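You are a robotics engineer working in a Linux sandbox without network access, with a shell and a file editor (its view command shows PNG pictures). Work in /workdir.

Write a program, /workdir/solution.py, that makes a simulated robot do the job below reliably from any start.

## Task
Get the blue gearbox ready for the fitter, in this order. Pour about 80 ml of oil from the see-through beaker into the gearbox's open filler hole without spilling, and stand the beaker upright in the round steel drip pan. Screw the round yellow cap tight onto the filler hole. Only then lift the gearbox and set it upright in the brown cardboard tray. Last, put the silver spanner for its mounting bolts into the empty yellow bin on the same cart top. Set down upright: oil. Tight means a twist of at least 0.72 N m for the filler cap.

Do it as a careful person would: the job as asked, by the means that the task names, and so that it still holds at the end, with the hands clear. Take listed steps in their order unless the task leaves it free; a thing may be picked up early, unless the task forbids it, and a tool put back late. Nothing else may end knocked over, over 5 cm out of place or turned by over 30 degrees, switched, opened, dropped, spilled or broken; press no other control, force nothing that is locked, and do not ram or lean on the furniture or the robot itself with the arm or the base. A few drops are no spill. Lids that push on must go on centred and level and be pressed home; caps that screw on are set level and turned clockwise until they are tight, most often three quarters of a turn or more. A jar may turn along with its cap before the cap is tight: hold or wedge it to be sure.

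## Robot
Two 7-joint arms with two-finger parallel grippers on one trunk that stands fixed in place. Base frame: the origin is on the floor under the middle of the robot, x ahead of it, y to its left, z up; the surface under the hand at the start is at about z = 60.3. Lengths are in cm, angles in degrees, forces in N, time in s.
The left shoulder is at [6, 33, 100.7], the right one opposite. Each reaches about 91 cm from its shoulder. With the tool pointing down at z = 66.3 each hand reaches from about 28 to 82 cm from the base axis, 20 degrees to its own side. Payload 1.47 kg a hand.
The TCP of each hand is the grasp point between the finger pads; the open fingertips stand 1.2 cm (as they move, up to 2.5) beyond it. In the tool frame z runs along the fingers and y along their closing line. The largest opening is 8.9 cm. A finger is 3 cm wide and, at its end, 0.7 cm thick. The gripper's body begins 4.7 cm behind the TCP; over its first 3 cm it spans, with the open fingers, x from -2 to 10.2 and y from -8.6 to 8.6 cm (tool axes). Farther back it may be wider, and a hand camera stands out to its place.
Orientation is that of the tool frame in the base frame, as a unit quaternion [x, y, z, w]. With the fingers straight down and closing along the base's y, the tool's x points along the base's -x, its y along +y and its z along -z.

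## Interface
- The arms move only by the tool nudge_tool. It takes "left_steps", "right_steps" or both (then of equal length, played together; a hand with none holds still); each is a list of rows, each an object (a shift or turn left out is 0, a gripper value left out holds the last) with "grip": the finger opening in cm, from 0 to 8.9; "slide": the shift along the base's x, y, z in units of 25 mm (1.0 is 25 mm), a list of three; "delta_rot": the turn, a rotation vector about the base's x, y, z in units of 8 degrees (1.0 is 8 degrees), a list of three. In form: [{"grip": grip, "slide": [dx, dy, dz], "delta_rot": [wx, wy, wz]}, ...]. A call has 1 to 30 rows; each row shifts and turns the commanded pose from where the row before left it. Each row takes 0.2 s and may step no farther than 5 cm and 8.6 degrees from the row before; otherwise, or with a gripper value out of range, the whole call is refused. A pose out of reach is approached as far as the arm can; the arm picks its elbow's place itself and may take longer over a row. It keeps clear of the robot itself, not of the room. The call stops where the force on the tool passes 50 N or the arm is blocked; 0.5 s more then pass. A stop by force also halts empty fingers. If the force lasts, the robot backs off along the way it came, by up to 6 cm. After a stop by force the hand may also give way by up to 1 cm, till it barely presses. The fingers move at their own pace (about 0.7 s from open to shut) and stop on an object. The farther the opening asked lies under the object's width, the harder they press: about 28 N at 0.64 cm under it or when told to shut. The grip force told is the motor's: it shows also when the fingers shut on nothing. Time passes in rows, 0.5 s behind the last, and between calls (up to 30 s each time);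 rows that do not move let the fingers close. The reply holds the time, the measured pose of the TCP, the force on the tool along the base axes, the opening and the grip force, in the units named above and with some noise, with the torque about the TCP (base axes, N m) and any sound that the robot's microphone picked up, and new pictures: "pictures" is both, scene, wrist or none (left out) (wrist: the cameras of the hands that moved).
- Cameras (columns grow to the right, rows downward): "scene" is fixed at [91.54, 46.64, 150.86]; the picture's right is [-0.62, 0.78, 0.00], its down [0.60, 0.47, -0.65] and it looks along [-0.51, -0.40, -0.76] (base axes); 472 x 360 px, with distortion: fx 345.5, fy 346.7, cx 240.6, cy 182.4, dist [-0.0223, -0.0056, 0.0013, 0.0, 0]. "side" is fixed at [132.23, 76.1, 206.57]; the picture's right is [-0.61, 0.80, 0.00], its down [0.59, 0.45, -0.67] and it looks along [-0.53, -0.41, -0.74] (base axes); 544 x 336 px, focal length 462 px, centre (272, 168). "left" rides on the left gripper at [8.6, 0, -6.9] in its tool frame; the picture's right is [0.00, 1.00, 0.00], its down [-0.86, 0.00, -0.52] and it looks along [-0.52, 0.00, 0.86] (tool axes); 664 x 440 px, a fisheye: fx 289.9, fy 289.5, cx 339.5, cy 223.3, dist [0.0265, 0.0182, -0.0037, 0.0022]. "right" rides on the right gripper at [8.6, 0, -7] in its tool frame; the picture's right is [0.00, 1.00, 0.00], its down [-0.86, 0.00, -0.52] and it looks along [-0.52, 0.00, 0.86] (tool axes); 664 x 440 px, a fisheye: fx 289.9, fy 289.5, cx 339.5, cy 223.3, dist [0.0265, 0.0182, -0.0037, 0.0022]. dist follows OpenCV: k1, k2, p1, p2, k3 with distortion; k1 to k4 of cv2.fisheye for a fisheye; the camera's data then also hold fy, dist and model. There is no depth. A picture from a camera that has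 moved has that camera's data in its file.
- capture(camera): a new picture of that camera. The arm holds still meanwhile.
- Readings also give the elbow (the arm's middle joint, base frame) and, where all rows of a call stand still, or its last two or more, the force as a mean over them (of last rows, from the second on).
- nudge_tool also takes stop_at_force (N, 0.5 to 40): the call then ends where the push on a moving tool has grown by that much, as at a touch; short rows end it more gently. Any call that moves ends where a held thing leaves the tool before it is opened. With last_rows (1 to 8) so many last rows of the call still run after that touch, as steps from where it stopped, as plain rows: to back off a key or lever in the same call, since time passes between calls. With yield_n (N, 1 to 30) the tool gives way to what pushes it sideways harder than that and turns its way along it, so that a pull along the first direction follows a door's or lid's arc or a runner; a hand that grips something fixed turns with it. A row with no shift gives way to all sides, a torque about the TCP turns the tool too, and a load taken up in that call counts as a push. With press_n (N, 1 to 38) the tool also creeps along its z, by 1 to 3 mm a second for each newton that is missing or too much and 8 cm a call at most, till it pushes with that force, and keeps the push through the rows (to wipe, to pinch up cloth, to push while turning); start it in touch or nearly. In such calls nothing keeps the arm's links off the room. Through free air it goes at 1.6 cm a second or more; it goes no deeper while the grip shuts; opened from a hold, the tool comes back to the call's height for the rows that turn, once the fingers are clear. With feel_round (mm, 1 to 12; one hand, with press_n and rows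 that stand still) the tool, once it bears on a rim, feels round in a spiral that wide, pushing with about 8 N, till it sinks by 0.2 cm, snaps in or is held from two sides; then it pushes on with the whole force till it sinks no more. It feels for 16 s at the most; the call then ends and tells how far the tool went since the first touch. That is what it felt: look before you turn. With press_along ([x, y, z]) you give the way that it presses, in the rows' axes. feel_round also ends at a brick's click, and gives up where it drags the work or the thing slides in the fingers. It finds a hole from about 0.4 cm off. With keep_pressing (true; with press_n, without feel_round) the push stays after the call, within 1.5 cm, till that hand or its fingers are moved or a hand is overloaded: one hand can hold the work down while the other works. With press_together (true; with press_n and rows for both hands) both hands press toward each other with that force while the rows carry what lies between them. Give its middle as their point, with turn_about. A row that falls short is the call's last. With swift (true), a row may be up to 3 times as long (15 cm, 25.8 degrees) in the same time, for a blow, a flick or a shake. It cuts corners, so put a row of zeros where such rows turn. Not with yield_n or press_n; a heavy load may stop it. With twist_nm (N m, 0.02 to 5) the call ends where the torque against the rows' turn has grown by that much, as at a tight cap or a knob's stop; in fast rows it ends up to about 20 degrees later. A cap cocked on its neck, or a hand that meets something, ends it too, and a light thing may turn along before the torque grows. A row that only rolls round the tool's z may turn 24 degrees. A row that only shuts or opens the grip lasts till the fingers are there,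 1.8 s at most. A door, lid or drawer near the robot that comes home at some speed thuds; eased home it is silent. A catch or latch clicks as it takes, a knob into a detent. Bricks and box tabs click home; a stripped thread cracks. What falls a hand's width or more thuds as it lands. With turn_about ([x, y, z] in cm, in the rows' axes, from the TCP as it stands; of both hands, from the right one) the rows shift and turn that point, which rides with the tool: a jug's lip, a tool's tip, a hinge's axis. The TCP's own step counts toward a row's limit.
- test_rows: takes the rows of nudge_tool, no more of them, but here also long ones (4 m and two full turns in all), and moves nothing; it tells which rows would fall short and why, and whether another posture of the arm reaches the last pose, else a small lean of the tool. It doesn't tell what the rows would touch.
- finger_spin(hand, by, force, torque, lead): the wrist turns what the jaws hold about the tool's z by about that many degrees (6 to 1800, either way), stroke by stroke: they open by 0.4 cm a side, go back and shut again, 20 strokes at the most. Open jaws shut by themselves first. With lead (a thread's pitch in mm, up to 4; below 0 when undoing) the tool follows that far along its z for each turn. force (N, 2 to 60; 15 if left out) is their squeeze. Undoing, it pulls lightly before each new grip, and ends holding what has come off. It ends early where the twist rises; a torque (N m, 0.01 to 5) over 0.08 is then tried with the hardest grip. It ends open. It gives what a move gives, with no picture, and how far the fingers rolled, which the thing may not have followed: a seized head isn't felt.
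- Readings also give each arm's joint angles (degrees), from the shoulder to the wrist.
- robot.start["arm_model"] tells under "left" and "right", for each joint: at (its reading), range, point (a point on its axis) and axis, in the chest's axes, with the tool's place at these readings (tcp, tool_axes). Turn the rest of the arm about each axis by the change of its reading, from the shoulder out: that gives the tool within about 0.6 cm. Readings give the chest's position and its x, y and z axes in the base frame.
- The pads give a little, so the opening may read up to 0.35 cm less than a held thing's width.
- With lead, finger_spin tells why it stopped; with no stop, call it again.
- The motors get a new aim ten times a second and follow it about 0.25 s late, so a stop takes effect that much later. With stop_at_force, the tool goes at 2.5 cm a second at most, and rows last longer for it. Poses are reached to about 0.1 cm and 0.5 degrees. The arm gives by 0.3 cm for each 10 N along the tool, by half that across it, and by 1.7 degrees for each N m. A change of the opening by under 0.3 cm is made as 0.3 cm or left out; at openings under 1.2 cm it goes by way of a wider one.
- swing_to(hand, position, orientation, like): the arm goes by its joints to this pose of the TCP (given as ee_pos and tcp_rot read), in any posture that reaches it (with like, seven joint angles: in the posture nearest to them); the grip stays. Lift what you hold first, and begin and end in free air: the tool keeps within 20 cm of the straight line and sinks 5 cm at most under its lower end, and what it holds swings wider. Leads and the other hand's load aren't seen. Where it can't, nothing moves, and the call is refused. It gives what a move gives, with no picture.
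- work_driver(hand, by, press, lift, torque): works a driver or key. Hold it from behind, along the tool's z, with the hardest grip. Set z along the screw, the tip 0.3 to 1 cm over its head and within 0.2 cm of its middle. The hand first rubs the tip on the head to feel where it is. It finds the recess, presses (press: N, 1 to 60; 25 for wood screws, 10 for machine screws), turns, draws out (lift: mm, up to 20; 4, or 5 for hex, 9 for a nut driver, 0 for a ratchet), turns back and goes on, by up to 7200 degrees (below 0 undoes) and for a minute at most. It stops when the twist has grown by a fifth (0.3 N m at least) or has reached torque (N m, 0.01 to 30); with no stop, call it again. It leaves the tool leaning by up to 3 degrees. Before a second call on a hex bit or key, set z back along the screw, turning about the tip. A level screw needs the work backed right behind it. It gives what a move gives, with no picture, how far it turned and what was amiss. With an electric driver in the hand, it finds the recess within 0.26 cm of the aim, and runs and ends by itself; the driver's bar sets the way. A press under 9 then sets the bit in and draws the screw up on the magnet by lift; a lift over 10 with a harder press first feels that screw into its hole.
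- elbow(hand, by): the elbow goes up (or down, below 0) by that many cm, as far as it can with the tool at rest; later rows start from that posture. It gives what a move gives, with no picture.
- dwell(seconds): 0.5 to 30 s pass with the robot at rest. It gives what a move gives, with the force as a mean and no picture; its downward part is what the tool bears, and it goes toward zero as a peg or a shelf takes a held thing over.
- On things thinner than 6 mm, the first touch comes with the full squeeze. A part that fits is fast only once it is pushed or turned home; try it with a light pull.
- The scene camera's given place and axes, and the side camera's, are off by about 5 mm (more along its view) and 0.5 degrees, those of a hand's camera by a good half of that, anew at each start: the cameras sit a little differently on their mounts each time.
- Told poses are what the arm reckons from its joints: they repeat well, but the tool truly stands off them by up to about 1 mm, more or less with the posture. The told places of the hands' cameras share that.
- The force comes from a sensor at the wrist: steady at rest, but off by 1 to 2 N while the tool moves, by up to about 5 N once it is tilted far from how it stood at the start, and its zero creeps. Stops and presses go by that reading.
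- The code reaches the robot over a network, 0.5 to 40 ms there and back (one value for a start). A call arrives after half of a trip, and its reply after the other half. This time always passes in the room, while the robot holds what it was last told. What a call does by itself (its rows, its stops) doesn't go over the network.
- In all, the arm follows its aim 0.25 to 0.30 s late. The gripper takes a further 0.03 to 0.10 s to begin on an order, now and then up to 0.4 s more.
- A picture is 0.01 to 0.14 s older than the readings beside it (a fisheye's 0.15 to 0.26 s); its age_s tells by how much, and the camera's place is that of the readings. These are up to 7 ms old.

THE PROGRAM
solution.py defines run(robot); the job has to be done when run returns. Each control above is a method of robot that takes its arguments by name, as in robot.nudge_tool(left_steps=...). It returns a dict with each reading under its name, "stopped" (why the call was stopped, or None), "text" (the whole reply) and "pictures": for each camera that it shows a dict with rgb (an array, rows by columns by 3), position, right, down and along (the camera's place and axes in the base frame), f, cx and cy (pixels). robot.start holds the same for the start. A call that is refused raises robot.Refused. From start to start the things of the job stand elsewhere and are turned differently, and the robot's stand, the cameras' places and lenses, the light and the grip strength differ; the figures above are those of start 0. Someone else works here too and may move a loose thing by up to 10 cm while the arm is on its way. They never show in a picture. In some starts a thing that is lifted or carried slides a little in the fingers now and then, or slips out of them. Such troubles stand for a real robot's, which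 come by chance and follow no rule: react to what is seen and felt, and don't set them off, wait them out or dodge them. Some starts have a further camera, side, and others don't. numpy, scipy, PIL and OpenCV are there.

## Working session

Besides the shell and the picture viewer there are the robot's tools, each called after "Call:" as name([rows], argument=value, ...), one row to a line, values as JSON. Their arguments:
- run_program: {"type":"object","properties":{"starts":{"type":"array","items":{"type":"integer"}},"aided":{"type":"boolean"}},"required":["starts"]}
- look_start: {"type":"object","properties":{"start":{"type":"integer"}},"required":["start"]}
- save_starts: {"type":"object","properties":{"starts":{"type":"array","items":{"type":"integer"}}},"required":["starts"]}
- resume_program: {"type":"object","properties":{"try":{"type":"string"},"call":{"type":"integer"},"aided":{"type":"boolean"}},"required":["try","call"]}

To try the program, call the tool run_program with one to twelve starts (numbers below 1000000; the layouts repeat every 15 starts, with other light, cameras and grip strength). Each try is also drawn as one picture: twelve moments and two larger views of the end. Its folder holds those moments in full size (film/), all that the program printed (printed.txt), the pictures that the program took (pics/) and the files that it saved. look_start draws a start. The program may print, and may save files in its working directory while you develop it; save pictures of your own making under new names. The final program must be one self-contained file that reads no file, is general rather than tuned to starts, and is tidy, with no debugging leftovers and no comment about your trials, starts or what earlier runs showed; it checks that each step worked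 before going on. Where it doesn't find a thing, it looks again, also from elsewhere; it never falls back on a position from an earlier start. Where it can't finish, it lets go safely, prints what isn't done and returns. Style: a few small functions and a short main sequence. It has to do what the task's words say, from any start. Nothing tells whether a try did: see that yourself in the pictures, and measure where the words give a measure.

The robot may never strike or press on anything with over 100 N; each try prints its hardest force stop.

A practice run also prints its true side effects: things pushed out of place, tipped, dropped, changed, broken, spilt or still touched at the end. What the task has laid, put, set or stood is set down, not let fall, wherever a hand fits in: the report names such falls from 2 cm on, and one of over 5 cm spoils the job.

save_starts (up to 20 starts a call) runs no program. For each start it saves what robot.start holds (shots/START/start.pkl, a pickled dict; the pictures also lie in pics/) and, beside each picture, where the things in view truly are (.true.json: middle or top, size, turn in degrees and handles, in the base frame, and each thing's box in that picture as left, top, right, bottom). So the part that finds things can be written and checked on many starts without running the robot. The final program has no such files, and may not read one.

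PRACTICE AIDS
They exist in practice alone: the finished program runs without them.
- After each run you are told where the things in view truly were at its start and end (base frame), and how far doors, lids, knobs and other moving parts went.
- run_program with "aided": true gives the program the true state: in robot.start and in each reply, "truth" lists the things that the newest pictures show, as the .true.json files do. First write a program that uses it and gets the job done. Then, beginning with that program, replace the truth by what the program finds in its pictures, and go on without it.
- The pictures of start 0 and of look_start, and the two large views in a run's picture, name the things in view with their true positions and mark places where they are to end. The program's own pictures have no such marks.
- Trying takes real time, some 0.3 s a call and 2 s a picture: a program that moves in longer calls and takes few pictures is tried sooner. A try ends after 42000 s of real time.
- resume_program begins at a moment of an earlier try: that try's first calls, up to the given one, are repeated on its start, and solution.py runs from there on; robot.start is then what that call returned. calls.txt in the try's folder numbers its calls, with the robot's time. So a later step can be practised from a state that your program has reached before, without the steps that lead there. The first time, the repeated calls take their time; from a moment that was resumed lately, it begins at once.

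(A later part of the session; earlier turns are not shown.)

View /workdir/runs/015_start1/film.png

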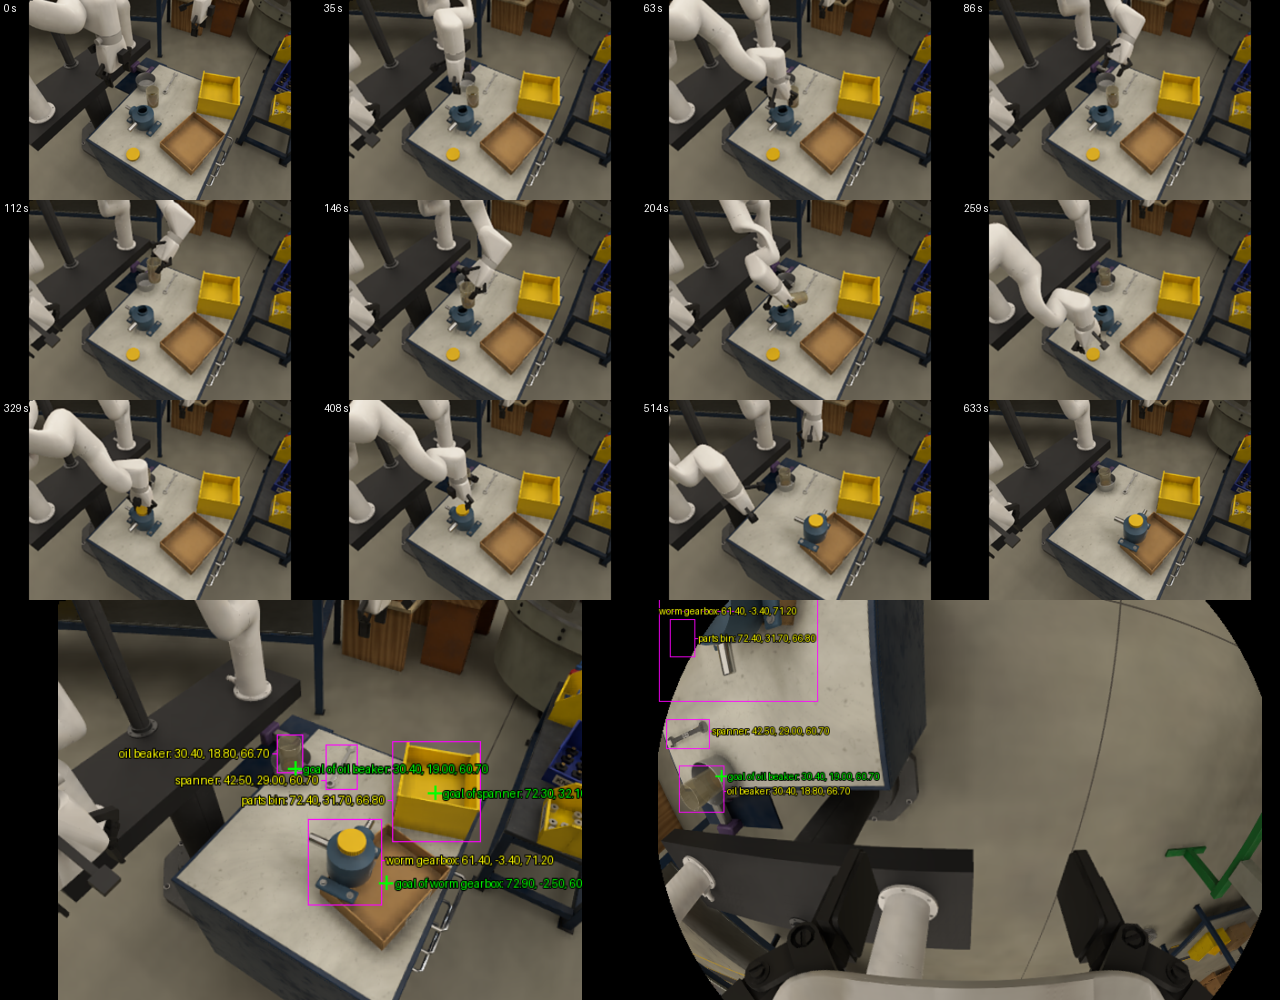

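```bash
cd /workdir; ls; ls runs | tail -20; wc -l src/*; cat src/a_head.py src/b_vision.py
```

```text
build.py
dev
mont.py
pics
runs
shots
solution.py
src
start0
v
014_start10
014_start11
014_start12
014_start13
014_start2
014_start4
014_start7
014_start8
015_start0
015_start1
015_start10
015_start11
015_start12
015_start14
015_start2
015_start4
015_start5
015_start6
015_start7
015_start9
  102 src/a_head.py
  195 src/b_vision.py
   54 src/c_room.py
  171 src/d_robot.py
   88 src/e_look.py
  151 src/f_oil.py
  109 src/g_cap.py
  179 src/h_carry.py
   34 src/i_spanner.py
   43 src/j_main.py
 1126 total
"""Fill, cap and pack a gearbox, then put its spanner away.

Lengths are in cm, angles in degrees, forces in N. A thing's place is (x, y, yaw); a hand's pose is
(x, y, z, yaw, tilt, roll). Things are found by their outlines in the hand cameras' pictures.
"""
import cv2
import numpy as np
from scipy.ndimage import gaussian_filter, map_coordinates
from scipy.optimize import brentq, least_squares
from scipy.spatial.distance import cdist
from scipy.spatial.transform import Rotation

TABLE = 60.3
FLOOR = 0.4                  # of the pan, the tray and the bin, above the table
NECK_TOP, CAP_TOP = TABLE + 11.76, TABLE + 12.2
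HOLE_RADIUS, BODY_RADIUS, CAP_RADIUS = 2.33, 5.57, 3.2
BEAKER_HEIGHT, RIM_RADIUS = 12.0, 3.565
OPEN = 8.9
CRUISE = TABLE + 26          # hands travel at this height
GENTLE = 0.5                 # the pace with a load


class Failed(Exception):
    """A step did not work."""


def require(condition, complaint):
    if not condition:
        raise Failed(complaint)


# ---------------------------------------------------------------- geometry

def stack(*columns):
    return np.stack(np.broadcast_arrays(*columns), -1).astype(float)


def grid(*axes):
    """All combinations of the axes' values, as one flat array per axis."""
    return [a.ravel() for a in np.meshgrid(*axes, indexing="ij")]


def wrap(angle):
    return (angle + 180) % 360 - 180


def ramp(value, low, high):
    return np.clip((value - low) / (high - low), 0, 1)


def frame(yaw, tilt=0.0, roll=0.0):
    """Tool axes: camera side facing `yaw`, fingers leaning that way by `tilt`, then rolled about that way."""
    angles = stack(yaw, roll, np.negative(tilt))
    matrices = Rotation.from_euler("ZXY", angles.reshape(-1, 3), degrees=True).as_matrix() * [1, -1, -1]
    return matrices.reshape(angles.shape + (3,))


def axes(pose):
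    return frame(pose[..., 3], pose[..., 4], pose[..., 5])


def turn(yaw):
    return frame(yaw) * [1, -1, -1]


def ahead(yaw, distance, z=0.0):
    return stack(distance * np.cos(np.radians(yaw)), distance * np.sin(np.radians(yaw)), z)


def at(place, z):
    return stack(place[..., 0], place[..., 1], z)


def aim(point, yaw, tilt=0.0, roll=0.0, offset=(0, 0, 0)):
    """The hand pose that brings the tool-frame point `offset` to `point`."""
    position = point - (frame(yaw, tilt, roll) @ np.array(offset, float)[..., None])[..., 0]
    return stack(*np.moveaxis(position, -1, 0), yaw, tilt, roll)


def shifted(pose, by):
    return pose + stack(*np.moveaxis(np.array(by, float), -1, 0), 0, 0, 0)


def raised(pose, height):
    return shifted(pose, stack(0, 0, height))


def cruising(pose):
    return raised(pose, np.maximum(CRUISE - pose[..., 2], 0))


def beside(pose, place, lift=0.0):
    """A hand pose given in a thing's own axes, in the base frame."""
    position = (turn(place[..., 2]) @ pose[..., :3, None])[..., 0] + at(place, lift)
    return aim(position, pose[..., 3] + place[..., 2], pose[..., 4], pose[..., 5])


def carried(shape, pose):
    """Tool-frame points in the base frame."""
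    return pose[..., None, :3] + shape @ np.swapaxes(axes(pose), -1, -2)


# ---------------------------------------------------------------- what things look like

def ring(radius, z, x=0.0, y=0.0, count=24):
    """A level circle as (point, tangent) pairs; array arguments give several circles."""
    angles = np.linspace(0, 360, count, endpoint=False)
    points = stack(x, y, z)[..., None, :] + ahead(angles, np.asarray(radius)[..., None])
    return np.stack(np.broadcast_arrays(points, ahead(angles + 90, 1)), -2)


def lines(z, *corners, step=1.0):
    """A level polyline and its mirror image across the x axis, as (point, tangent) pairs."""
    pairs = []
    for a, b in zip(corners, corners[1:]):
        a, b = np.append(a, z), np.append(b, z)
        count = max(1, round(np.linalg.norm(b - a) / step))
        pairs += [(a + (b - a) * (i + 0.5) / count, (b - a) / np.linalg.norm(b - a)) for i in range(count)]
    return np.concatenate([pairs, np.array(pairs) * [1, -1, 1]])


def oblong(z, x, y, step):
    return lines(z, (-x, 0), (-x, y), (x, y), (x, 0), step=step)


SHOULDER = ring(BODY_RADIUS, TABLE + 8.38, count=36)
HOLE = ring(HOLE_RADIUS, NECK_TOP, count=36)
FITTINGS = [lines(TABLE + 1, (5.4, 5), (8.4, 5), (8.4, 2.8)), lines(TABLE + 1, (-5.4, 5), (-8.4, 5), (-8.4, 0)),
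            lines(TABLE + 5.5, (8.6, 0.65), (12.6, 0.65), (12.6, 0), step=0.7),
            lines(TABLE + 5.7, (6.5, 1), (11, 1), (11, 0), step=0.7) @ turn(90).T]
PAINT = [("blue", 1, ring(4.4, TABLE + 9.2, count=8)), ("blue", 0.5, ring(0.8, TABLE + 7, x=7, count=4))]

# name: (the turn after which it looks alike, outlines, [(colour, weight, where)])
LOOKS = {
    "gearbox": (360, [SHOULDER, HOLE, *FITTINGS], PAINT),
    "capped gearbox": (360, [SHOULDER, ring(CAP_RADIUS, CAP_TOP, count=36), *FITTINGS], PAINT),
    "cap": (0, [ring(CAP_RADIUS, TABLE + 1.6, count=48), ring(CAP_RADIUS, TABLE)],
            [("yellow", 1, ring(2, TABLE + 0.8, count=8)), ("yellow", -1, ring(4.6, TABLE + 0.8, count=8))]),
    "beaker": (0, [ring(RIM_RADIUS, TABLE + BEAKER_HEIGHT, count=60), ring(3.17, TABLE)],
               [("tan", 0.5, ring(1.5, TABLE + 3, count=6)), ("tan", 0.3, ring(1.5, TABLE + 9, count=6)),
                ("brown", -0.5, ring(5.5, TABLE + 3, count=6))]),
    "pan": (0, [ring(6.15, TABLE + 6, count=48), ring(5.45, TABLE + 0.3)], [("grey", 0.3, ring(3, TABLE + 2))]),
    "tray": (180, [oblong(TABLE + 4.8, 12.75, 9.8, 1.3)],
             [("brown", 1, oblong(TABLE + 4.8, 11, 8, 5)), ("brown", -0.5, oblong(TABLE + 4.8, 15, 12, 6))]),
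    "bin": (360, [lines(TABLE + 13, (-8.3, 9.6), (13.3, 9.6), (13.3, 0), step=1.3),
                  lines(TABLE + 7.4, (-13.4, 9.5), (-13.4, 0), step=1.3)],
            [("yellow", 1, oblong(TABLE + 11, 11, 8, 5))]),
    "spanner": (360, [ring(1.45, TABLE + 0.6, x=-8.93, count=16), ring(0.8, TABLE + 0.6, x=-8.93, count=10),
                      lines(TABLE + 0.6, (-7.2, 0.56), (6.3, 0.56), step=1.1),
                      lines(TABLE + 0.6, (6.6, 0.56), (8, 1.5), (10.35, 1.45), step=0.6),
                      lines(TABLE + 0.6, (10.35, 0.74), (8.78, 0.74), (8.78, 0), step=0.6)],
                [("grey", 0.6, lines(TABLE + 0.6, (-7, 0), (8, 0), step=2)),
                 ("grey", 0.6, lines(TABLE + 0.6, (-6, 1.6), (6, 1.6), step=3))]),
}


# ---------------------------------------------------------------- seeing

class View:
    """A hand camera's picture, white-balanced on the gripper's body at its lower edge."""

    def __init__(self, picture, mount):
        self.camera, self.mount = picture, mount
        rgb = cv2.GaussianBlur(picture["rgb"].astype(np.float32), (0, 0), 0.8) + 4
        column = int(picture["cx"])
        white = np.median(rgb[-15:-2, column - 60:column + 60], (0, 1))
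        r, g, b = np.moveaxis(np.log(rgb / white), -1, 0)
        self.image = np.dstack([(r + g + b) / 3, (r + g) / 2 - b, r - g])    # light, yellowness, redness

    def pixels(self, points, mount=None):
        """Where points show; `mount` is the camera's shift and turn from its nominal place."""
        c, mount = self.camera, self.mount if mount is None else mount
        local = (points - c["position"]) @ np.array([c["right"], c["down"], c["along"]]).T - mount[:3]
        local = local @ Rotation.from_rotvec(mount[3:], degrees=True).as_matrix()
        across = np.hypot(local[..., 0], local[..., 1]) + 1e-9
        angle = np.arctan2(across, local[..., 2])
        scale = angle * np.polyval([*c["dist"][::-1], 1], angle ** 2) / across
        return local[..., :2] * scale[..., None] * [c["f"], c["fy"]] + [c["cx"] - 0.5, c["cy"] - 0.5]

    def trace(self, outline, mount=None):
        """An outline's pixels and its normals there (outward for a ring)."""
        pixels = self.pixels(outline[..., 0, :], mount)
        normals = (self.pixels(outline[..., 0, :] + 0.05 * outline[..., 1, :], mount) - pixels) @ [[0, 1], [-1, 0]]
        return pixels, normals / (np.linalg.norm(normals, axis=-1, keepdims=True) + 1e-9)

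    def sample(self, pixels):
        return np.stack([map_coordinates(self.image[..., i], [pixels[..., 1], pixels[..., 0]], order=1, cval=np.nan)
                         for i in range(3)], -1)

    def contrast(self, outline):
        """How the picture changes across each point of an outline."""
        pixels, normals = self.trace(outline)
        return np.nan_to_num(self.sample(pixels + normals) - self.sample(pixels - normals))


def colours(image):
    """How well each pixel fits each colour, from 0 to 1."""
    light, yellowness, redness = np.moveaxis(image, -1, 0)
    yellow = ramp(yellowness - 2 * redness, 0.35, 0.65)
    return {"yellow": yellow,
            "brown": ramp(redness, 0.08, 0.16) * (1 - yellow),
            "tan": ramp(yellowness, 0.0, 0.15) * (1 - yellow),
            "blue": ramp(-yellowness - redness, 0.3, 0.55) * ramp(light, -2.0, -1.5),
            "grey": ramp(abs(yellowness) + abs(redness), 0.45, 0.25) * ramp(light, -1.2, -0.7)}


def level_maps(views, xs, ys, z):
    """Colours and edge directions (as doubled angles) in the plane at height z, over all views."""
    plane = stack(xs[:, None], ys, z)
    maps, total = {}, 0
    for view in views:
        smooth = cv2.GaussianBlur(view.image, (0, 0), 20 / max(view.camera["position"][2] - z, 10))
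        image = cv2.remap(smooth, view.pixels(plane).astype(np.float32), None, cv2.INTER_LINEAR,
                          borderValue=(np.nan,) * 3)
        along_x, along_y = np.gradient(image, axis=(0, 1))
        slope = np.nan_to_num(along_x + 1j * along_y)
        layers = dict(colours(image), edge=(slope ** 2).sum(-1) / ((abs(slope) ** 2).sum(-1) + 0.025 ** 2))
        trust = (image[..., 0] > -3) * (30 / np.linalg.norm(plane - view.camera["position"], axis=-1)) ** 4
        total = total + trust
        for key, layer in layers.items():
            maps[key] = maps.get(key, 0) + np.nan_to_num(layer) * trust
    return {key: gaussian_filter(layer / (total + 0.02), 1.0)[::2, ::2].astype(layers[key].dtype)
            for key, layer in maps.items()}


def search(views, name, low, high, lift):
    """The few places between the corners `low` and `high` at which a thing's looks fit best, with their scores."""
    period, outlines, patches = LOOKS[name]
    cell, border = 0.4, 50
    xs, ys = (np.arange(a - border * cell, b + border * cell, cell / 2) for a, b in zip(low, high))
    outline = np.concatenate(outlines)
    terms = [("edge", point, -complex(way[0], -way[1]) ** 2 / len(outline)) for point, way in outline]
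    terms += [(colour, point, weight / len(where) / 2) for colour, weight, where in patches for point in where[:, 0]]
    maps = {z: level_maps(views, xs, ys, z + lift) for z in {point[2] for _, point, _ in terms}}

    def score_map(yaw):
        spin, total = complex(*ahead(yaw, 1)[:2]), 0
        for key, (x, y, z), weight in terms:
            offset = complex(x, y) * spin / cell
            i, j = round(offset.real), round(offset.imag)
            layer = maps[z][key][border + i:i - border, border + j:j - border]
            total = total + (layer * (weight / spin ** 2 if key == "edge" else weight)).real
        return total

    yaws = np.arange(0, max(period, 1), 4)
    scores = np.array([score_map(yaw) for yaw in yaws])
    for _ in range(4):
        k, i, j = np.unravel_index(scores.argmax(), scores.shape)
        yield np.array([low[0] + i * cell, low[1] + j * cell, yaws[k]]), scores[k, i, j]
        scores[:, max(i - 25, 0):i + 26, max(j - 25, 0):j + 26] = -1


def nearest_edges(view, outline, mount, reach):
    """For each point of an outline the edge nearby in the picture: its pixel, its normal and its strength."""
    pixels, normals = view.trace(outline, mount)
    steps = np.arange(-reach - 1, reach + 1.01, 0.2)
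    profile = view.sample(pixels[:, None] + steps[:, None] * normals[:, None])
    contrast = np.nan_to_num(np.linalg.norm(profile[:, 8:] - profile[:, :-8], axis=-1))
    steps, peaks = steps[5:-5], contrast[:, 1:-1]
    peaks = peaks * (peaks >= np.maximum(contrast[:, 2:], contrast[:, :-2]))
    pick = (np.sqrt(peaks) * np.exp(-(steps / reach) ** 2)).argmax(1)
    return pixels + steps[pick, None] * normals, normals, ramp(peaks[np.arange(len(pick)), pick], 0.02, 0.08)


def fit_outline(views, model, guess, spread, reaches=(10, 6, 3, 2)):
    """Fit model(values) -> (outline, camera mount or None) to the edges in the views.

    Gives the values and, for each view, the share of the outline that lies on an edge.
    """
    def misses(values):
        outline, mount = model(values)
        return np.array([((view.pixels(outline[:, 0], mount) - pixels) * normals).sum(1)
                         for view, (pixels, normals, _) in zip(views, found)])

    values = guess = np.array(guess, float)
    for reach in reaches:
        found = [nearest_edges(view, *model(values), reach) for view in views]
        strength = np.array([edges[2] for edges in found])
        values = least_squares(lambda v: np.r_[(misses(v) * strength).ravel(), (v - guess) / spread],
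                               values, loss="cauchy", f_scale=reach / 3, max_nfev=15).x
    return values, ((abs(misses(values)) < 1.5) * strength).mean(1)


def refine(views, name, place, lift=0.0):
    """A thing's exact place near a guess, and the share of its outline that shows there in the best view."""
    outline = np.concatenate(LOOKS[name][1])
    place, shares = fit_outline(views, lambda p: (outline @ turn(p[2]).T + [at(p, lift), np.zeros(3)], None),
                                place, [2, 2, 10])
    return place, shares.max()


def find(views, name, low, high, lift=0.0):
    """A thing's place between the corners `low` and `high`, and how sure that is."""
    fits = [(*refine(views, name, place, lift), score) for place, score in search(views, name, low, high, lift)]
    return max(((place, share + score) for place, share, score in fits), key=lambda fit: fit[1])
```

```bash
cd /workdir; cat src/c_room.py src/d_robot.py src/e_look.py
```

```text
# ---------------------------------------------------------------- room to move

# upright solids: (x, y, half length, half width, rounding, height)
HOUSING = [(0, 0, 0, 0, BODY_RADIUS, 8.4), (0, 0, 0, 0, 4.4, 9.4), (0, 0, 0, 0, CAP_RADIUS, 12.3)]
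FEET_AND_BOSS = [(0, 0, 8.4, 5, 0, 1.7), (7, 0, 1.3, 2.8, 0, 8.3)]
SHAFTS = [(10, 0, 2.6, 0.65, 0, 6.2), (0, 8, 1, 3, 0, 6.7)]
SOLIDS = {"gearbox": HOUSING + FEET_AND_BOSS + SHAFTS, "capped gearbox": HOUSING + FEET_AND_BOSS + SHAFTS,
          "cap": [(0, 0, 0, 0, CAP_RADIUS, 1.6)], "beaker": [(0, 0, 0, 0, RIM_RADIUS, BEAKER_HEIGHT)],
          "pan": [(0, 0, 0, 0, 6.2, 6)], "tray": [(0, 0, 13, 10, 0, 4.9)], "bin": [(0, 0, 13.6, 10, 0, 13)],
          "spanner": [(0, 0, 10.4, 1.5, 0, 0.8)]}
ROBOT_BEAM = [(0, 0, 16, 50, 0, 14)]
WALL = 0.7


def fingertip(width):
    """How far the fingers reach beyond the grasp point at this opening."""
    return 2.46 - 0.105 * (width / 2 - 0.95) ** 2


def hand_shape(width):
    """Tool-frame points on the outside of a hand with this opening."""
    finger = [(0, fingertip(width)), (0.7, fingertip(width)), (1.5, 0.3), (0, -1), (1.5, -1.5), (2.5, -3),
              (3.5, -5), (4.3, -6.5), (4.3, -8)]
    half = [(x, width / 2 + y, z) for x in (-1.5, 0, 1.5) for y, z in finger]
    half += [(x, y, z) for x in (-2, 2.5) for y in (2, 5.4) for z in (-4.7, -8, -12, -16)]
    half += [(x, 1.4, z) for x in (6, 10.5) for z in (-6.3, -9.5)] + [(-5.8, 2.5, z) for z in (-8, -12)]
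    half += [(x, y, z) for x, y in ((5, 0), (0, 5), (-5, 0)) for z in (-20, -26)]
    return np.concatenate([half, np.array(half) * [1, -1, 1]])


def clearance(points, solids, place=np.zeros(3), within=False):
    """The least distance of each set of points from a thing's solids or, `within` it, from its wall."""
    x, y, z = np.moveaxis((points - at(place, TABLE)) @ turn(place[2]), -1, 0)

    def beyond(a, b):
        return np.hypot(np.maximum(a, 0), np.maximum(b, 0)) + np.minimum(np.maximum(a, b), 0)

    gaps = []
    for centre_x, centre_y, half_x, half_y, rounding, height in solids:
        level = beyond(abs(x - centre_x) - half_x, abs(y - centre_y) - half_y) - rounding
        gaps.append(beyond(-level - WALL if within else level, z - height).min(-1))
    return np.min(gaps, 0)


def tight(margin):
    """The cost of a margin: it grows beyond any use as the margin vanishes."""
    return 1 / np.maximum(margin, 1e-3)


def cheapest(cost, what):
    require(cost.min() < 20, f"there is no room to {what}")
    return np.unravel_index(cost.argmin(), cost.shape)


# ---------------------------------------------------------------- the robot

def effort(paths):
    """The rows that it takes, at full pace, to get to each point along paths that are played together."""
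    steps = np.diff(paths, axis=1)
    rows = np.maximum(np.linalg.norm(steps[..., :3], axis=-1) / 3, np.linalg.norm(steps[..., 3:], axis=-1) / 5)
    return np.r_[0, np.cumsum(rows.max(0) + 1e-6)]


def rows_along(poses):
    turns = Rotation.from_matrix(axes(poses[1:]) @ np.swapaxes(axes(poses[:-1]), -1, -2)).as_rotvec(degrees=True)
    return [{"slide": (slide / 2.5).tolist(), "delta_rot": (spin / 8).tolist()}
            for slide, spin in zip(np.diff(poses[:, :3], axis=0), turns)]


class Arm:
    """One arm with its gripper and camera."""

    def __init__(self, cell, name, side):
        self.cell, self.name, self.side = cell, name, side
        self.shoulder = np.array(cell.reply["chest position"]) + [6, 33 * side, 0]
        self.parked = aim(np.array([42, 45 * side, 100]), 0)
        self.mount = np.zeros(6)
        self.taken_from = None       # where the hand took up what it holds

    def read(self, key):
        return np.array(self.cell.reply[f"{self.name}_{key}"], float)

    def bearing(self, pose):
        return np.degrees(np.arctan2(pose[..., 1] - self.shoulder[1], pose[..., 0] - self.shoulder[0]))

    def unwound(self, pose):
        """The same pose, with its yaw within the wrist's range."""
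        return aim(pose[:3], self.bearing(pose) + wrap(pose[3] - self.bearing(pose)), *pose[4:])

    @property
    def pose(self):
        upright = Rotation.from_quat(self.read("tcp_rot")).as_matrix() * [1, -1, -1]
        yaw, roll, dip = Rotation.from_matrix(upright).as_euler("ZXY", degrees=True)
        return self.unwound(np.r_[self.read("ee_pos"), yaw, -dip, roll])

    def spare_reach(self, poses):
        x, y, z = np.moveaxis(((self.shoulder - poses[..., :3])[..., None, :] @ axes(poses))[..., 0, :], -1, 0)
        return 64.9 - np.hypot(z + 24.7, np.hypot(x, y) - 7.6)

    def strain(self, poses):
        """The cost of poses for which the arm is nearly stretched, folded or wound up."""
        spare = np.array([self.spare_reach(poses), self.spare_reach(cruising(poses))])
        twist = abs(wrap(poses[..., 3] - self.bearing(poses)))
        return 2 * tight(spare.min(0) - 0.5) + 2 * tight(46 - spare.max(0)) + 15 * tight(160 - twist)

    def path_to(self, pose):
        """The straight way to a pose, bent where it would pass too far from the shoulder or too near."""
        path = np.linspace(self.pose, self.unwound(pose), 40)
        spare = self.spare_reach(path)
        allowed = np.clip(spare, min(3, spare[0], spare[-1]), max(42, spare[0], spare[-1]))
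        return shifted(path, ahead(self.bearing(path), spare - allowed))

    def go(self, pose, pace=1.0):
        self.cell.go({self: pose}, pace)

    def rise(self, pace=1.0):
        if self.pose[2] < CRUISE - 0.5:
            self.go(cruising(self.pose), pace)

    def travel(self, pose, pace=1.0):
        """Go to above a pose, over everything that stands on the cart."""
        self.rise(pace)
        self.go(cruising(pose), pace)

    def swing(self, pose):
        """Take up a pose in the arm's plain posture, with an empty hand."""
        self.rise()
        bearing = float(self.bearing(pose))
        self.cell.call("swing_to", hand=self.name, position=pose[:3].tolist(),
                       orientation=Rotation.from_matrix(axes(pose)).as_quat().tolist(),
                       like=[-self.side * bearing, 10, 0, 110, 0, 55, self.side * wrap(float(pose[3]) - bearing)])

    def park(self):
        if np.linalg.norm(self.pose - self.parked) > 3:
            self.swing(self.parked)

    def grip(self, width):
        if abs(self.read("gripper_width") - width) > 0.2:
            self.cell.call("nudge_tool", **{f"{self.name}_steps": [{"grip": float(width)}]})

    def holds(self, width):
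        return abs(self.read("gripper_width") - width) < 0.5 and self.read("grasp_force") > 8

    def touch_down(self, depth, force=3):
        """Sink slowly by up to `depth`; tells whether the hand or its load has touched something."""
        return self.cell.play({self: self.path_to(raised(self.pose, -depth))}, 0.05, stop_at_force=force)

    def take_up(self, width, squeeze, pace=1.0):
        """Close the fingers on a thing of this width and lift it."""
        self.grip(squeeze)
        require(self.holds(width), "the fingers have not closed on the thing")
        self.taken_from = self.pose
        self.go(raised(self.pose, 2), 0.2)
        self.rise(pace)
        require(self.holds(width), "the thing has slipped out")

    def set_down(self, pose, opening, clear, force=3):
        """Lower the load to a pose, feeling the way from the height `clear` on; let go of it and rise."""
        self.go(raised(pose, clear), GENTLE)
        self.cell.go({self: raised(pose, 1)}, 0.2, stop_at_force=force + 2)
        require(self.touch_down(2.5, force), "there is nothing to set the load on")
        self.grip(opening)
        self.taken_from = None
        self.go(raised(self.pose, 5), 0.3)
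        self.rise()

    def let_go(self):
        """Put back what the hand has taken up, and open it."""
        width = self.read("gripper_width")
        if self.taken_from is not None and width > 0.5 and self.holds(width):
            self.travel(self.taken_from, GENTLE)
            self.set_down(self.taken_from, min(width + 2.5, OPEN), clear=8)
        self.taken_from = None
        self.grip(min(width + 2.5, OPEN))

    def look(self):
        self.cell.call("dwell", seconds=0.5)
        return View(self.cell.robot.capture(camera=self.name)["pictures"][self.name], self.mount)


class Cell:
    """The robot and what it knows of the things on the cart."""

    def __init__(self, robot):
        self.robot, self.reply = robot, robot.start
        self.arms = self.left, self.right = Arm(self, "left", 1), Arm(self, "right", -1)
        self.places = dict.fromkeys(name for name in LOOKS if name != "capped gearbox")
        self.oil_at_start = None

    def call(self, tool, **arguments):
        try:
            self.reply = getattr(self.robot, tool)(**arguments)
        except self.robot.Refused as refusal:
            raise Failed(f"{tool} was refused: {refusal}") from None

    def play(self, paths, pace, **options):
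        """Move hands along their paths together, easing in and out; tells whether the motion was stopped."""
        rows = effort(np.array(list(paths.values()))) / pace
        calls = int(np.ceil(rows[-1] / 30))
        t = np.linspace(0, 1, int(np.ceil(rows[-1] / calls)) + 1)
        for i in range(calls):
            marks = (i + t * t * (3 - 2 * t)) / calls * rows[-1]
            steps = {f"{arm.name}_steps": rows_along(stack(*(np.interp(marks, rows, column) for column in path.T)))
                     for arm, path in paths.items()}
            self.call("nudge_tool", **steps, **options)
            if self.reply["stopped"]:
                return True
        return False

    def follow(self, paths, pace=1.0, **options):
        require(not self.play(paths, pace, **options), f"a move was stopped: {self.reply['stopped']}")
        for arm, path in paths.items():
            miss = arm.pose - path[-1]
            require(np.linalg.norm(miss[:3]) < 0.8 and abs(wrap(miss[3:])).max() < 3,
                    f"the {arm.name} arm fell short of its aim")

    def go(self, poses, pace=1.0, **options):
        self.follow({arm: arm.path_to(pose) for arm, pose in poses.items()}, pace, **options)

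    def room(self, points, skip=(), within=None):
        """The least distance of each set of points from the things on the cart and from the robot's beam."""
        return np.min([clearance(points, SOLIDS[name], place, name == within) for name, place in self.places.items()
                       if place is not None and name not in skip] + [clearance(points, ROBOT_BEAM)], 0)


# ---------------------------------------------------------------- finding things

CART = (20, -38), (92, 50)
SURE = {"gearbox": 1.3, "capped gearbox": 1.3, "cap": 1.8, "beaker": 1.1, "pan": 1.05, "tray": 1.6, "bin": 1.65,
        "spanner": 1.5}
VIEWPOINTS = np.array([[(47, 27, 95, 0, 0, 0), (47, -19, 95, 0, 0, 0)],
                       [(64, 22, 92, 0, 28, 0), (64, -14, 92, 0, 28, 0)],
                       [(42, 30, 87, -70, 10, 0), (42, -22, 87, 70, 10, 0)],
                       [(62, 30, 87, -70, 10, 0), (62, -14, 87, 70, 10, 0)]], float)


def survey(cell, needed):
    """Find the things on the cart, from further viewpoints as long as a needed one is missing."""
    for arm, pose in zip(cell.arms, VIEWPOINTS[0]):
        arm.swing(pose)
    views, missing = [arm.look() for arm in cell.arms], set(cell.places)
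    for poses in VIEWPOINTS[1:]:
        cell.go(dict(zip(cell.arms, poses)))
        views += [arm.look() for arm in cell.arms]
        for name in list(missing):
            place, sureness = find(views, name, *CART)
            if sureness > SURE[name]:
                cell.places[name] = place
                missing.remove(name)
        if missing.isdisjoint(needed):
            break
    cell.go({arm: arm.parked for arm in cell.arms})
    require(missing.isdisjoint(needed), "not found: " + ", ".join(missing.intersection(needed)))


def relocate(cell, name, views, lift=0.0):
    """Find a thing anew around its last place; tells whether it has moved."""
    last = cell.places[name]
    place, sureness = find(views, name, last[:2] - 12, last[:2] + 12, lift)
    require(sureness > 0.8 * SURE[name], f"the {name} is out of sight")
    cell.places[name] = place
    return np.hypot(*(place - last)[:2]) > 1.5 or abs(wrap(place[2] - last[2])) > 6


def in_place(cell, name, views, lift=0.0):
    """Whether a thing shows where it is expected; if so, its place is made exact."""
    place, share = refine(views, name, cell.places[name], lift)
    if share < 0.22 or np.hypot(*(place - cell.places[name])[:2]) > 1:
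        return False
    cell.places[name] = place
    return True


def approach(cell, name, plan, heights=(10, 5, 0), pace=1.0):
    """Lower hands to the poses that plan(cell) gives in a thing's own axes, starting afresh if it has moved."""
    for _ in range(4):
        poses = plan(cell)
        for arm, pose in poses.items():
            arm.travel(beside(pose, cell.places[name]), pace)
        if relocate(cell, name, [arm.look() for arm in poses]):
            continue
        for height in heights:
            paths = {arm: arm.path_to(beside(pose, cell.places[name], height)) for arm, pose in poses.items()}
            if cell.play(paths, 0.25, stop_at_force=5) or not in_place(cell, name, [arm.look() for arm in poses]):
                break
        else:
            cell.go({arm: beside(pose, cell.places[name], heights[-1]) for arm, pose in poses.items()}, 0.1)
            return poses
    raise Failed(f"the hands do not get to the {name}")


def calibrate_cameras(cell):
    """Measure how each camera sits on its hand, from views of the gearbox from all sides."""
    def model(values):
        return np.concatenate([HOLE, SHOULDER]) + [at(values, 0), np.zeros(3)], values[2:]

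    for arm in cell.arms:
        views = []
        for yaw, height, *offset in ((-110, 18, 0, 0), (-110, 6, 0, 0), (-10, 6, -5, 4), (70, 6, 0, 0),
                                     (110, 18, -5, -5)):
            hole = at(cell.places["gearbox"], NECK_TOP)
            bearing = arm.bearing(hole)
            arm.go(aim(hole + turn(bearing) @ [*offset, height], bearing + yaw))
            views.append(arm.look())
            if len(views) == 1:
                relocate(cell, "gearbox", views)
        arm.park()
        values, shares = fit_outline(views, model, [*cell.places["gearbox"][:2], *np.zeros(6)],
                                     [1, 1, 0.3, 0.3, 0.5, 0.3, 0.3, 0.3], (18, 12, 8, 5, 3, 2))
        require(shares.min() > 0.6, f"the {arm.name} camera's views of the gearbox do not agree")
        arm.mount = values[2:]
```

```bash
cd /workdir; cat src/f_oil.py src/g_cap.py
```

```text
# ---------------------------------------------------------------- the oil

DOSE = 80                            # ml
CLING = 11                           # ml: oil is thick, so this much more stays in the beaker than its lean allows
BEAKER_TILT = 45                     # of the hand that holds the beaker upright; its camera looks into it
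RIM_IN_HAND = np.array([0.5, 0, 2.8])
RIM = np.concatenate([ring(3.37, 0, count=48), ring(RIM_RADIUS, 0, count=48)])


def bore(depth):
    """The beaker's inner radius at a depth below its rim."""
    return 3.4 - depth / 30


def volume_below(depth, lean=0.0):
    """What the beaker holds below a level that meets its lower wall at this depth, when it leans."""
    depths = np.linspace(depth, BEAKER_HEIGHT - 0.3, 200)
    chord = np.clip((bore(0) - (depths - depth) / np.tan(np.radians(lean) + 1e-9)) / bore(depths), -1, 1)
    return np.mean(bore(depths) ** 2 * (np.arccos(chord) - chord * np.sqrt(1 - chord ** 2))) * np.ptp(depths)


def lean_keeping(volume):
    """The lean at which the beaker keeps just this volume."""
    return brentq(lambda lean: volume_below(0, lean) - max(volume, 1), 0, 89.9)


def held_outline(arm, outline, offsets):
    """An outline on the held beaker, at offsets from the grasp point in the beaker's axes."""
    attitude = axes(arm.pose) @ frame(0, BEAKER_TILT).T
    placed = outline + np.stack([offsets, 0 * offsets], -2)[..., None, :, :]
    return placed @ attitude.T + [arm.pose[:3], np.zeros(3)]


def find_rim(arm, view):
    """The middle of the held beaker's rim, from the grasp point in the beaker's axes."""
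    shifts = np.arange(-0.6, 0.61, 0.1)
    offsets = RIM_IN_HAND + stack(*grid(shifts, shifts[3:-3], np.arange(-3, 0.7, 0.08)))
    contrast = np.linalg.norm(view.contrast(held_outline(arm, RIM[::2], offsets)), axis=-1)
    best = offsets[np.minimum(contrast, 0.1).mean(-1).argmax()]
    rim, shares = fit_outline([view], lambda offset: (held_outline(arm, RIM, offset), None), best, 1, (3, 2))
    require(shares[0] > 0.4, "the beaker does not sit right in the hand")
    return rim


def measure_oil(arm):
    """The oil in the held, upright beaker, from the depth at which its dark edge shows; and the rim's place."""
    arm.cell.call("dwell", seconds=2)
    view = arm.look()
    rim = find_rim(arm, view)
    shifts = np.arange(-0.3, 0.31, 0.06)
    x, y, depth = grid(shifts, shifts, np.arange(1, 11, 0.04))
    levels = held_outline(arm, ring(bore(depth), -depth, x, y, count=36), rim)
    steps = np.minimum(view.contrast(levels)[..., 0], 0.15).mean(-1)
    require(steps.max() > 0.03, "the oil's level does not show")
    return volume_below(depth[steps.argmax()]), rim


def pouring(hole, yaw, lean, rim):
    """Hand poses that keep the beaker's lip over the filler hole, as low as the housing allows."""
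    slope = np.tan(np.radians(lean) + 1e-3)
    height = np.minimum(0.6 + np.maximum(2.7 / slope, BODY_RADIUS / slope - 3.4),
                        1.5 + (BEAKER_HEIGHT + 0.5) * np.cos(np.radians(lean)))
    lip = (rim + [RIM_RADIUS, 0, 0]) @ frame(0, BEAKER_TILT)
    return aim(at(hole, NECK_TOP + height) - ahead(yaw, 0.3), yaw, BEAKER_TILT - lean, 0, lip)


def plan_beaker_grasp(cell, name="beaker"):
    """The pose in which the left hand holds the upright beaker where the named thing stands."""
    grasps = aim(np.array([0, 0, TABLE + BEAKER_HEIGHT]), np.arange(0, 360, 5), BEAKER_TILT, 0,
                 RIM_IN_HAND @ frame(0, BEAKER_TILT))
    poses = beside(grasps, cell.places[name])
    room = cell.room(carried(hand_shape(OPEN), poses), skip=["beaker", "pan"])
    cost = tight(room) + 2 * cell.left.strain(poses)
    return {cell.left: grasps[cheapest(cost, "hold the beaker")]}


def plan_pour(cell, rim):
    """The direction in which to lean the beaker."""
    hole, yaws = cell.places["gearbox"], np.arange(0, 360, 5)
    poses = pouring(hole, yaws[:, None], np.array([0, 25, 35, 45, 55, 65, 80]), rim)
    wall = ring(3.4, np.array([0, -3, -6, -9, -12]), count=12)[..., 0, :].reshape(-1, 3)
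    points = carried(np.concatenate([hand_shape(7), (wall + rim) @ frame(0, BEAKER_TILT)]), poses)
    room = np.minimum(cell.room(points, skip=["beaker", "gearbox"]), clearance(points, FEET_AND_BOSS + SHAFTS, hole))
    return yaws[cheapest((tight(room) + cell.left.strain(poses)).max(1), "pour")]


def peek(cell, name, pose):
    """Find a thing from beside a pose over it, where the held beaker does not hide it; tells whether it has moved."""
    arm = cell.left
    poses = shifted(cruising(pose), ahead(pose[3] + np.arange(90, 271, 15), 14))
    arm.travel(poses[arm.strain(poses).argmin()], GENTLE)
    return relocate(cell, name, [arm.look()])


def pour(cell, volume, amount, rim):
    """Pour an amount of the beaker's volume into the filler hole, unless the gearbox has moved."""
    def lean_to(lean, pace):
        leans = np.linspace(BEAKER_TILT - arm.pose[4], lean, 40)[1:]
        poses = pouring(cell.places["gearbox"], yaw, np.maximum(leans, 0), rim)
        cell.follow({arm: np.array([arm.pose, *map(arm.unwound, poses)])}, pace)

    arm, yaw = cell.left, plan_pour(cell, rim)
    if peek(cell, "gearbox", pouring(cell.places["gearbox"], yaw, 0, rim)):
        return
    brink = lean_keeping(volume) - 8
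    arm.travel(pouring(cell.places["gearbox"], yaw, 0, rim), GENTLE)
    try:
        lean_to(brink, GENTLE)
        view = arm.look()
        rim = find_rim(arm, view)
        if in_place(cell, "gearbox", [view]):
            lean_to(lean_keeping(volume - amount - CLING), 0.12)
            cell.call("dwell", seconds=6)
            lean_to(brink, 0.4)
    finally:
        lean_to(0, GENTLE)


def stand_beaker(cell):
    """Stand the held beaker in the middle of the pan."""
    arm = cell.left
    for _ in range(3):
        grasp = plan_beaker_grasp(cell, "pan")[arm]
        if not peek(cell, "pan", beside(grasp, cell.places["pan"])):
            break
    arm.travel(beside(grasp, cell.places["pan"]), GENTLE)
    rim = find_rim(arm, arm.look()) @ frame(0, BEAKER_TILT)
    pose = aim(np.array([0, 0, TABLE + FLOOR + BEAKER_HEIGHT]), grasp[3], BEAKER_TILT, 0, rim)
    arm.set_down(beside(pose, cell.places["pan"]), OPEN, clear=8)
    cell.places["beaker"] = cell.places["pan"]
    views = [arm.look()]
    relocate(cell, "beaker", views, FLOOR)
    relocate(cell, "pan", views)
    require(np.hypot(*(cell.places["beaker"] - cell.places["pan"])[:2]) < 2.8, "the beaker is not in the pan")


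def pour_oil(cell):
    arm = cell.left
    arm.grip(OPEN)
    approach(cell, "beaker", plan_beaker_grasp)
    arm.take_up(6.9, 6.0, GENTLE)
    for _ in range(6):
        volume, rim = measure_oil(arm)
        cell.oil_at_start = cell.oil_at_start or volume
        lacking = DOSE - (cell.oil_at_start - volume)
        if lacking < 5:
            return stand_beaker(cell)
        pour(cell, volume, lacking - 2, rim)
    raise Failed("the oil does not flow as it should")


# ---------------------------------------------------------------- the cap

CAP_WIDTH, TIGHT = 6.35, 0.9         # cm, N m
CAP_GRIP = 0.7                       # the grasp point above the cap's top
CAP_TRAVEL = 0.4                     # from lying on the neck to tight
STROKE = 280                         # the most that the hand turns clockwise with one grip


def plan_from_above(cell, name, z, stroke=0):
    """The best pose of the right hand, pointing down, over a thing's middle, with room for a clockwise stroke."""
    grasps = aim(np.array([0, 0, z]), np.arange(0, 360, 10)[:, None] - np.linspace(0, stroke, 25))
    poses = beside(grasps, cell.places[name])
    cost = tight(cell.room(carried(hand_shape(OPEN), poses), skip=[name])) + cell.right.strain(poses)
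    return {cell.right: grasps[cheapest(cost.max(1), f"reach the {name}")][0]}


def find_held_cap(arm):
    """The middle of the held cap's top, from the grasp point."""
    def model(offset):
        return ring(CAP_RADIUS, 0, count=60) + [arm.pose[:3] + offset, np.zeros(3)], None

    offset, shares = fit_outline([arm.look()], model, [0, 0, -CAP_GRIP], 0.5, (16, 10, 6, 3, 2))
    require(shares[0] > 0.2, "the cap does not sit right in the hand")
    return offset


def set_cap_on(cell):
    arm = cell.right
    approach(cell, "cap", lambda c: plan_from_above(c, "cap", TABLE + 1.6 + CAP_GRIP))
    arm.take_up(CAP_WIDTH, 0)
    seat = CAP_TOP + CAP_TRAVEL + CAP_GRIP
    approach(cell, "gearbox", lambda c: plan_from_above(c, "gearbox", seat, STROKE), heights=(7, 3))
    find_held_cap(arm)
    arm.go(raised(arm.pose, -2.2), 0.3)
    require(arm.holds(CAP_WIDTH), "the cap has slipped out")
    require(arm.touch_down(1.6), "the cap does not meet the neck")
    require(abs(arm.pose[2] - seat) < 0.35, "the cap does not sit on the neck")
    arm.taken_from = None
    cell.places["capped gearbox"] = cell.places.pop("gearbox")
    del cell.places["cap"]


def fit_cap(cell):
    """Set the cap on the filler neck and run it down the thread until it begins to bite."""
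    arm = cell.right
    arm.grip(OPEN)
    if "cap" in cell.places:
        set_cap_on(cell)
    else:
        approach(cell, "capped gearbox", lambda c: plan_from_above(c, "capped gearbox", CAP_TOP + CAP_GRIP, STROKE))
    start = arm.pose
    for _ in range(4):
        arm.grip(0)
        require(arm.holds(CAP_WIDTH), "the hand has missed the cap")
        bites = cell.play({arm: np.linspace(arm.pose, arm.pose - [0, 0, 0, STROKE, 0, 0])}, 1, press_n=10, twist_nm=0.25)
        arm.grip(8)
        if bites:
            arm.rise()
            return relocate(cell, "capped gearbox", [arm.look()])
        arm.go(raised(start, CAP_TOP + CAP_GRIP - start[2]), 1.1)
    raise Failed("the cap does not catch the thread")


def plan_tightening(cell):
    """Poses in the gearbox's axes: of one hand on a shaft, then of the other on the cap."""
    shaft, tilt, roll = grid([0, 90], [30, 45, 55, 65], [-30, -15, 0, 15, 30])
    holds = aim(ahead(shaft, np.where(shaft, 9.4, 11.3), TABLE + 5.6), shaft + 180, tilt, roll, (0, 0, 1.2))
    turns = aim(np.array([0, 0, CAP_TOP + CAP_GRIP]), np.arange(0, 360, 10)[:, None] - [0, 20, 40])
    place = cell.places["capped gearbox"]
    hold_poses, turn_poses = beside(holds, place), beside(turns, place)
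    hold_points, turn_points = carried(hand_shape(5), hold_poses), carried(hand_shape(8), turn_poses)
    room = np.minimum(cell.room(hold_points, skip=["capped gearbox"]), 3 * clearance(hold_points, HOUSING + FEET_AND_BOSS, place))
    apart = np.array([[cdist(a, b.reshape(-1, 3)).min() for b in turn_points] for a in hold_points])
    wrists = hold_poses[:, :3] - 25 * axes(hold_poses)[..., 2]
    cost = np.array([(tight(room) + holder.strain(hold_poses) + abs(roll) / 100
                      + 8 * tight(15 + holder.side * (wrists[:, 1] - place[1])))[:, None]
                     + 2 * tight(apart - 2) + turner.strain(turn_poses).max(1)
                     for holder, turner in (cell.arms, cell.arms[::-1])])
    holder, hold, turning = cheapest(cost, "hold the gearbox")
    plan = {cell.arms[holder]: holds[hold], cell.arms[1 - holder]: turns[turning, 0]}
    for arm, width in zip(plan, (5, 8)):
        arm.grip(width)
    return plan


def tighten_cap(cell):
    """Hold the gearbox by a shaft and turn the cap until it is tight."""
    holder, turner = approach(cell, "capped gearbox", plan_tightening)
    holder.grip(0)
    require(0.8 < holder.read("gripper_width") < 2.4, "the hand has missed the shaft")
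    start, twist = turner.pose, 0
    for _ in range(10):
        zero = turner.read("torque")[2]
        turner.grip(0)
        require(turner.holds(CAP_WIDTH), "the hand has missed the cap")
        while twist < TIGHT and start[3] - turner.pose[3] < 40:
            step = 1 if twist > 0.3 else 2.5
            cell.call("nudge_tool", **{f"{turner.name}_steps": [{"delta_rot": [0, 0, -step / 8]}, {}, {}]})
            twist = turner.read("torque")[2] - zero
        turner.grip(8)
        if twist >= TIGHT:
            break
        turner.go(start)
    holder.grip(5)
    for arm in (turner, holder):
        arm.rise()
    require(twist >= TIGHT, "the cap does not get tight")
```

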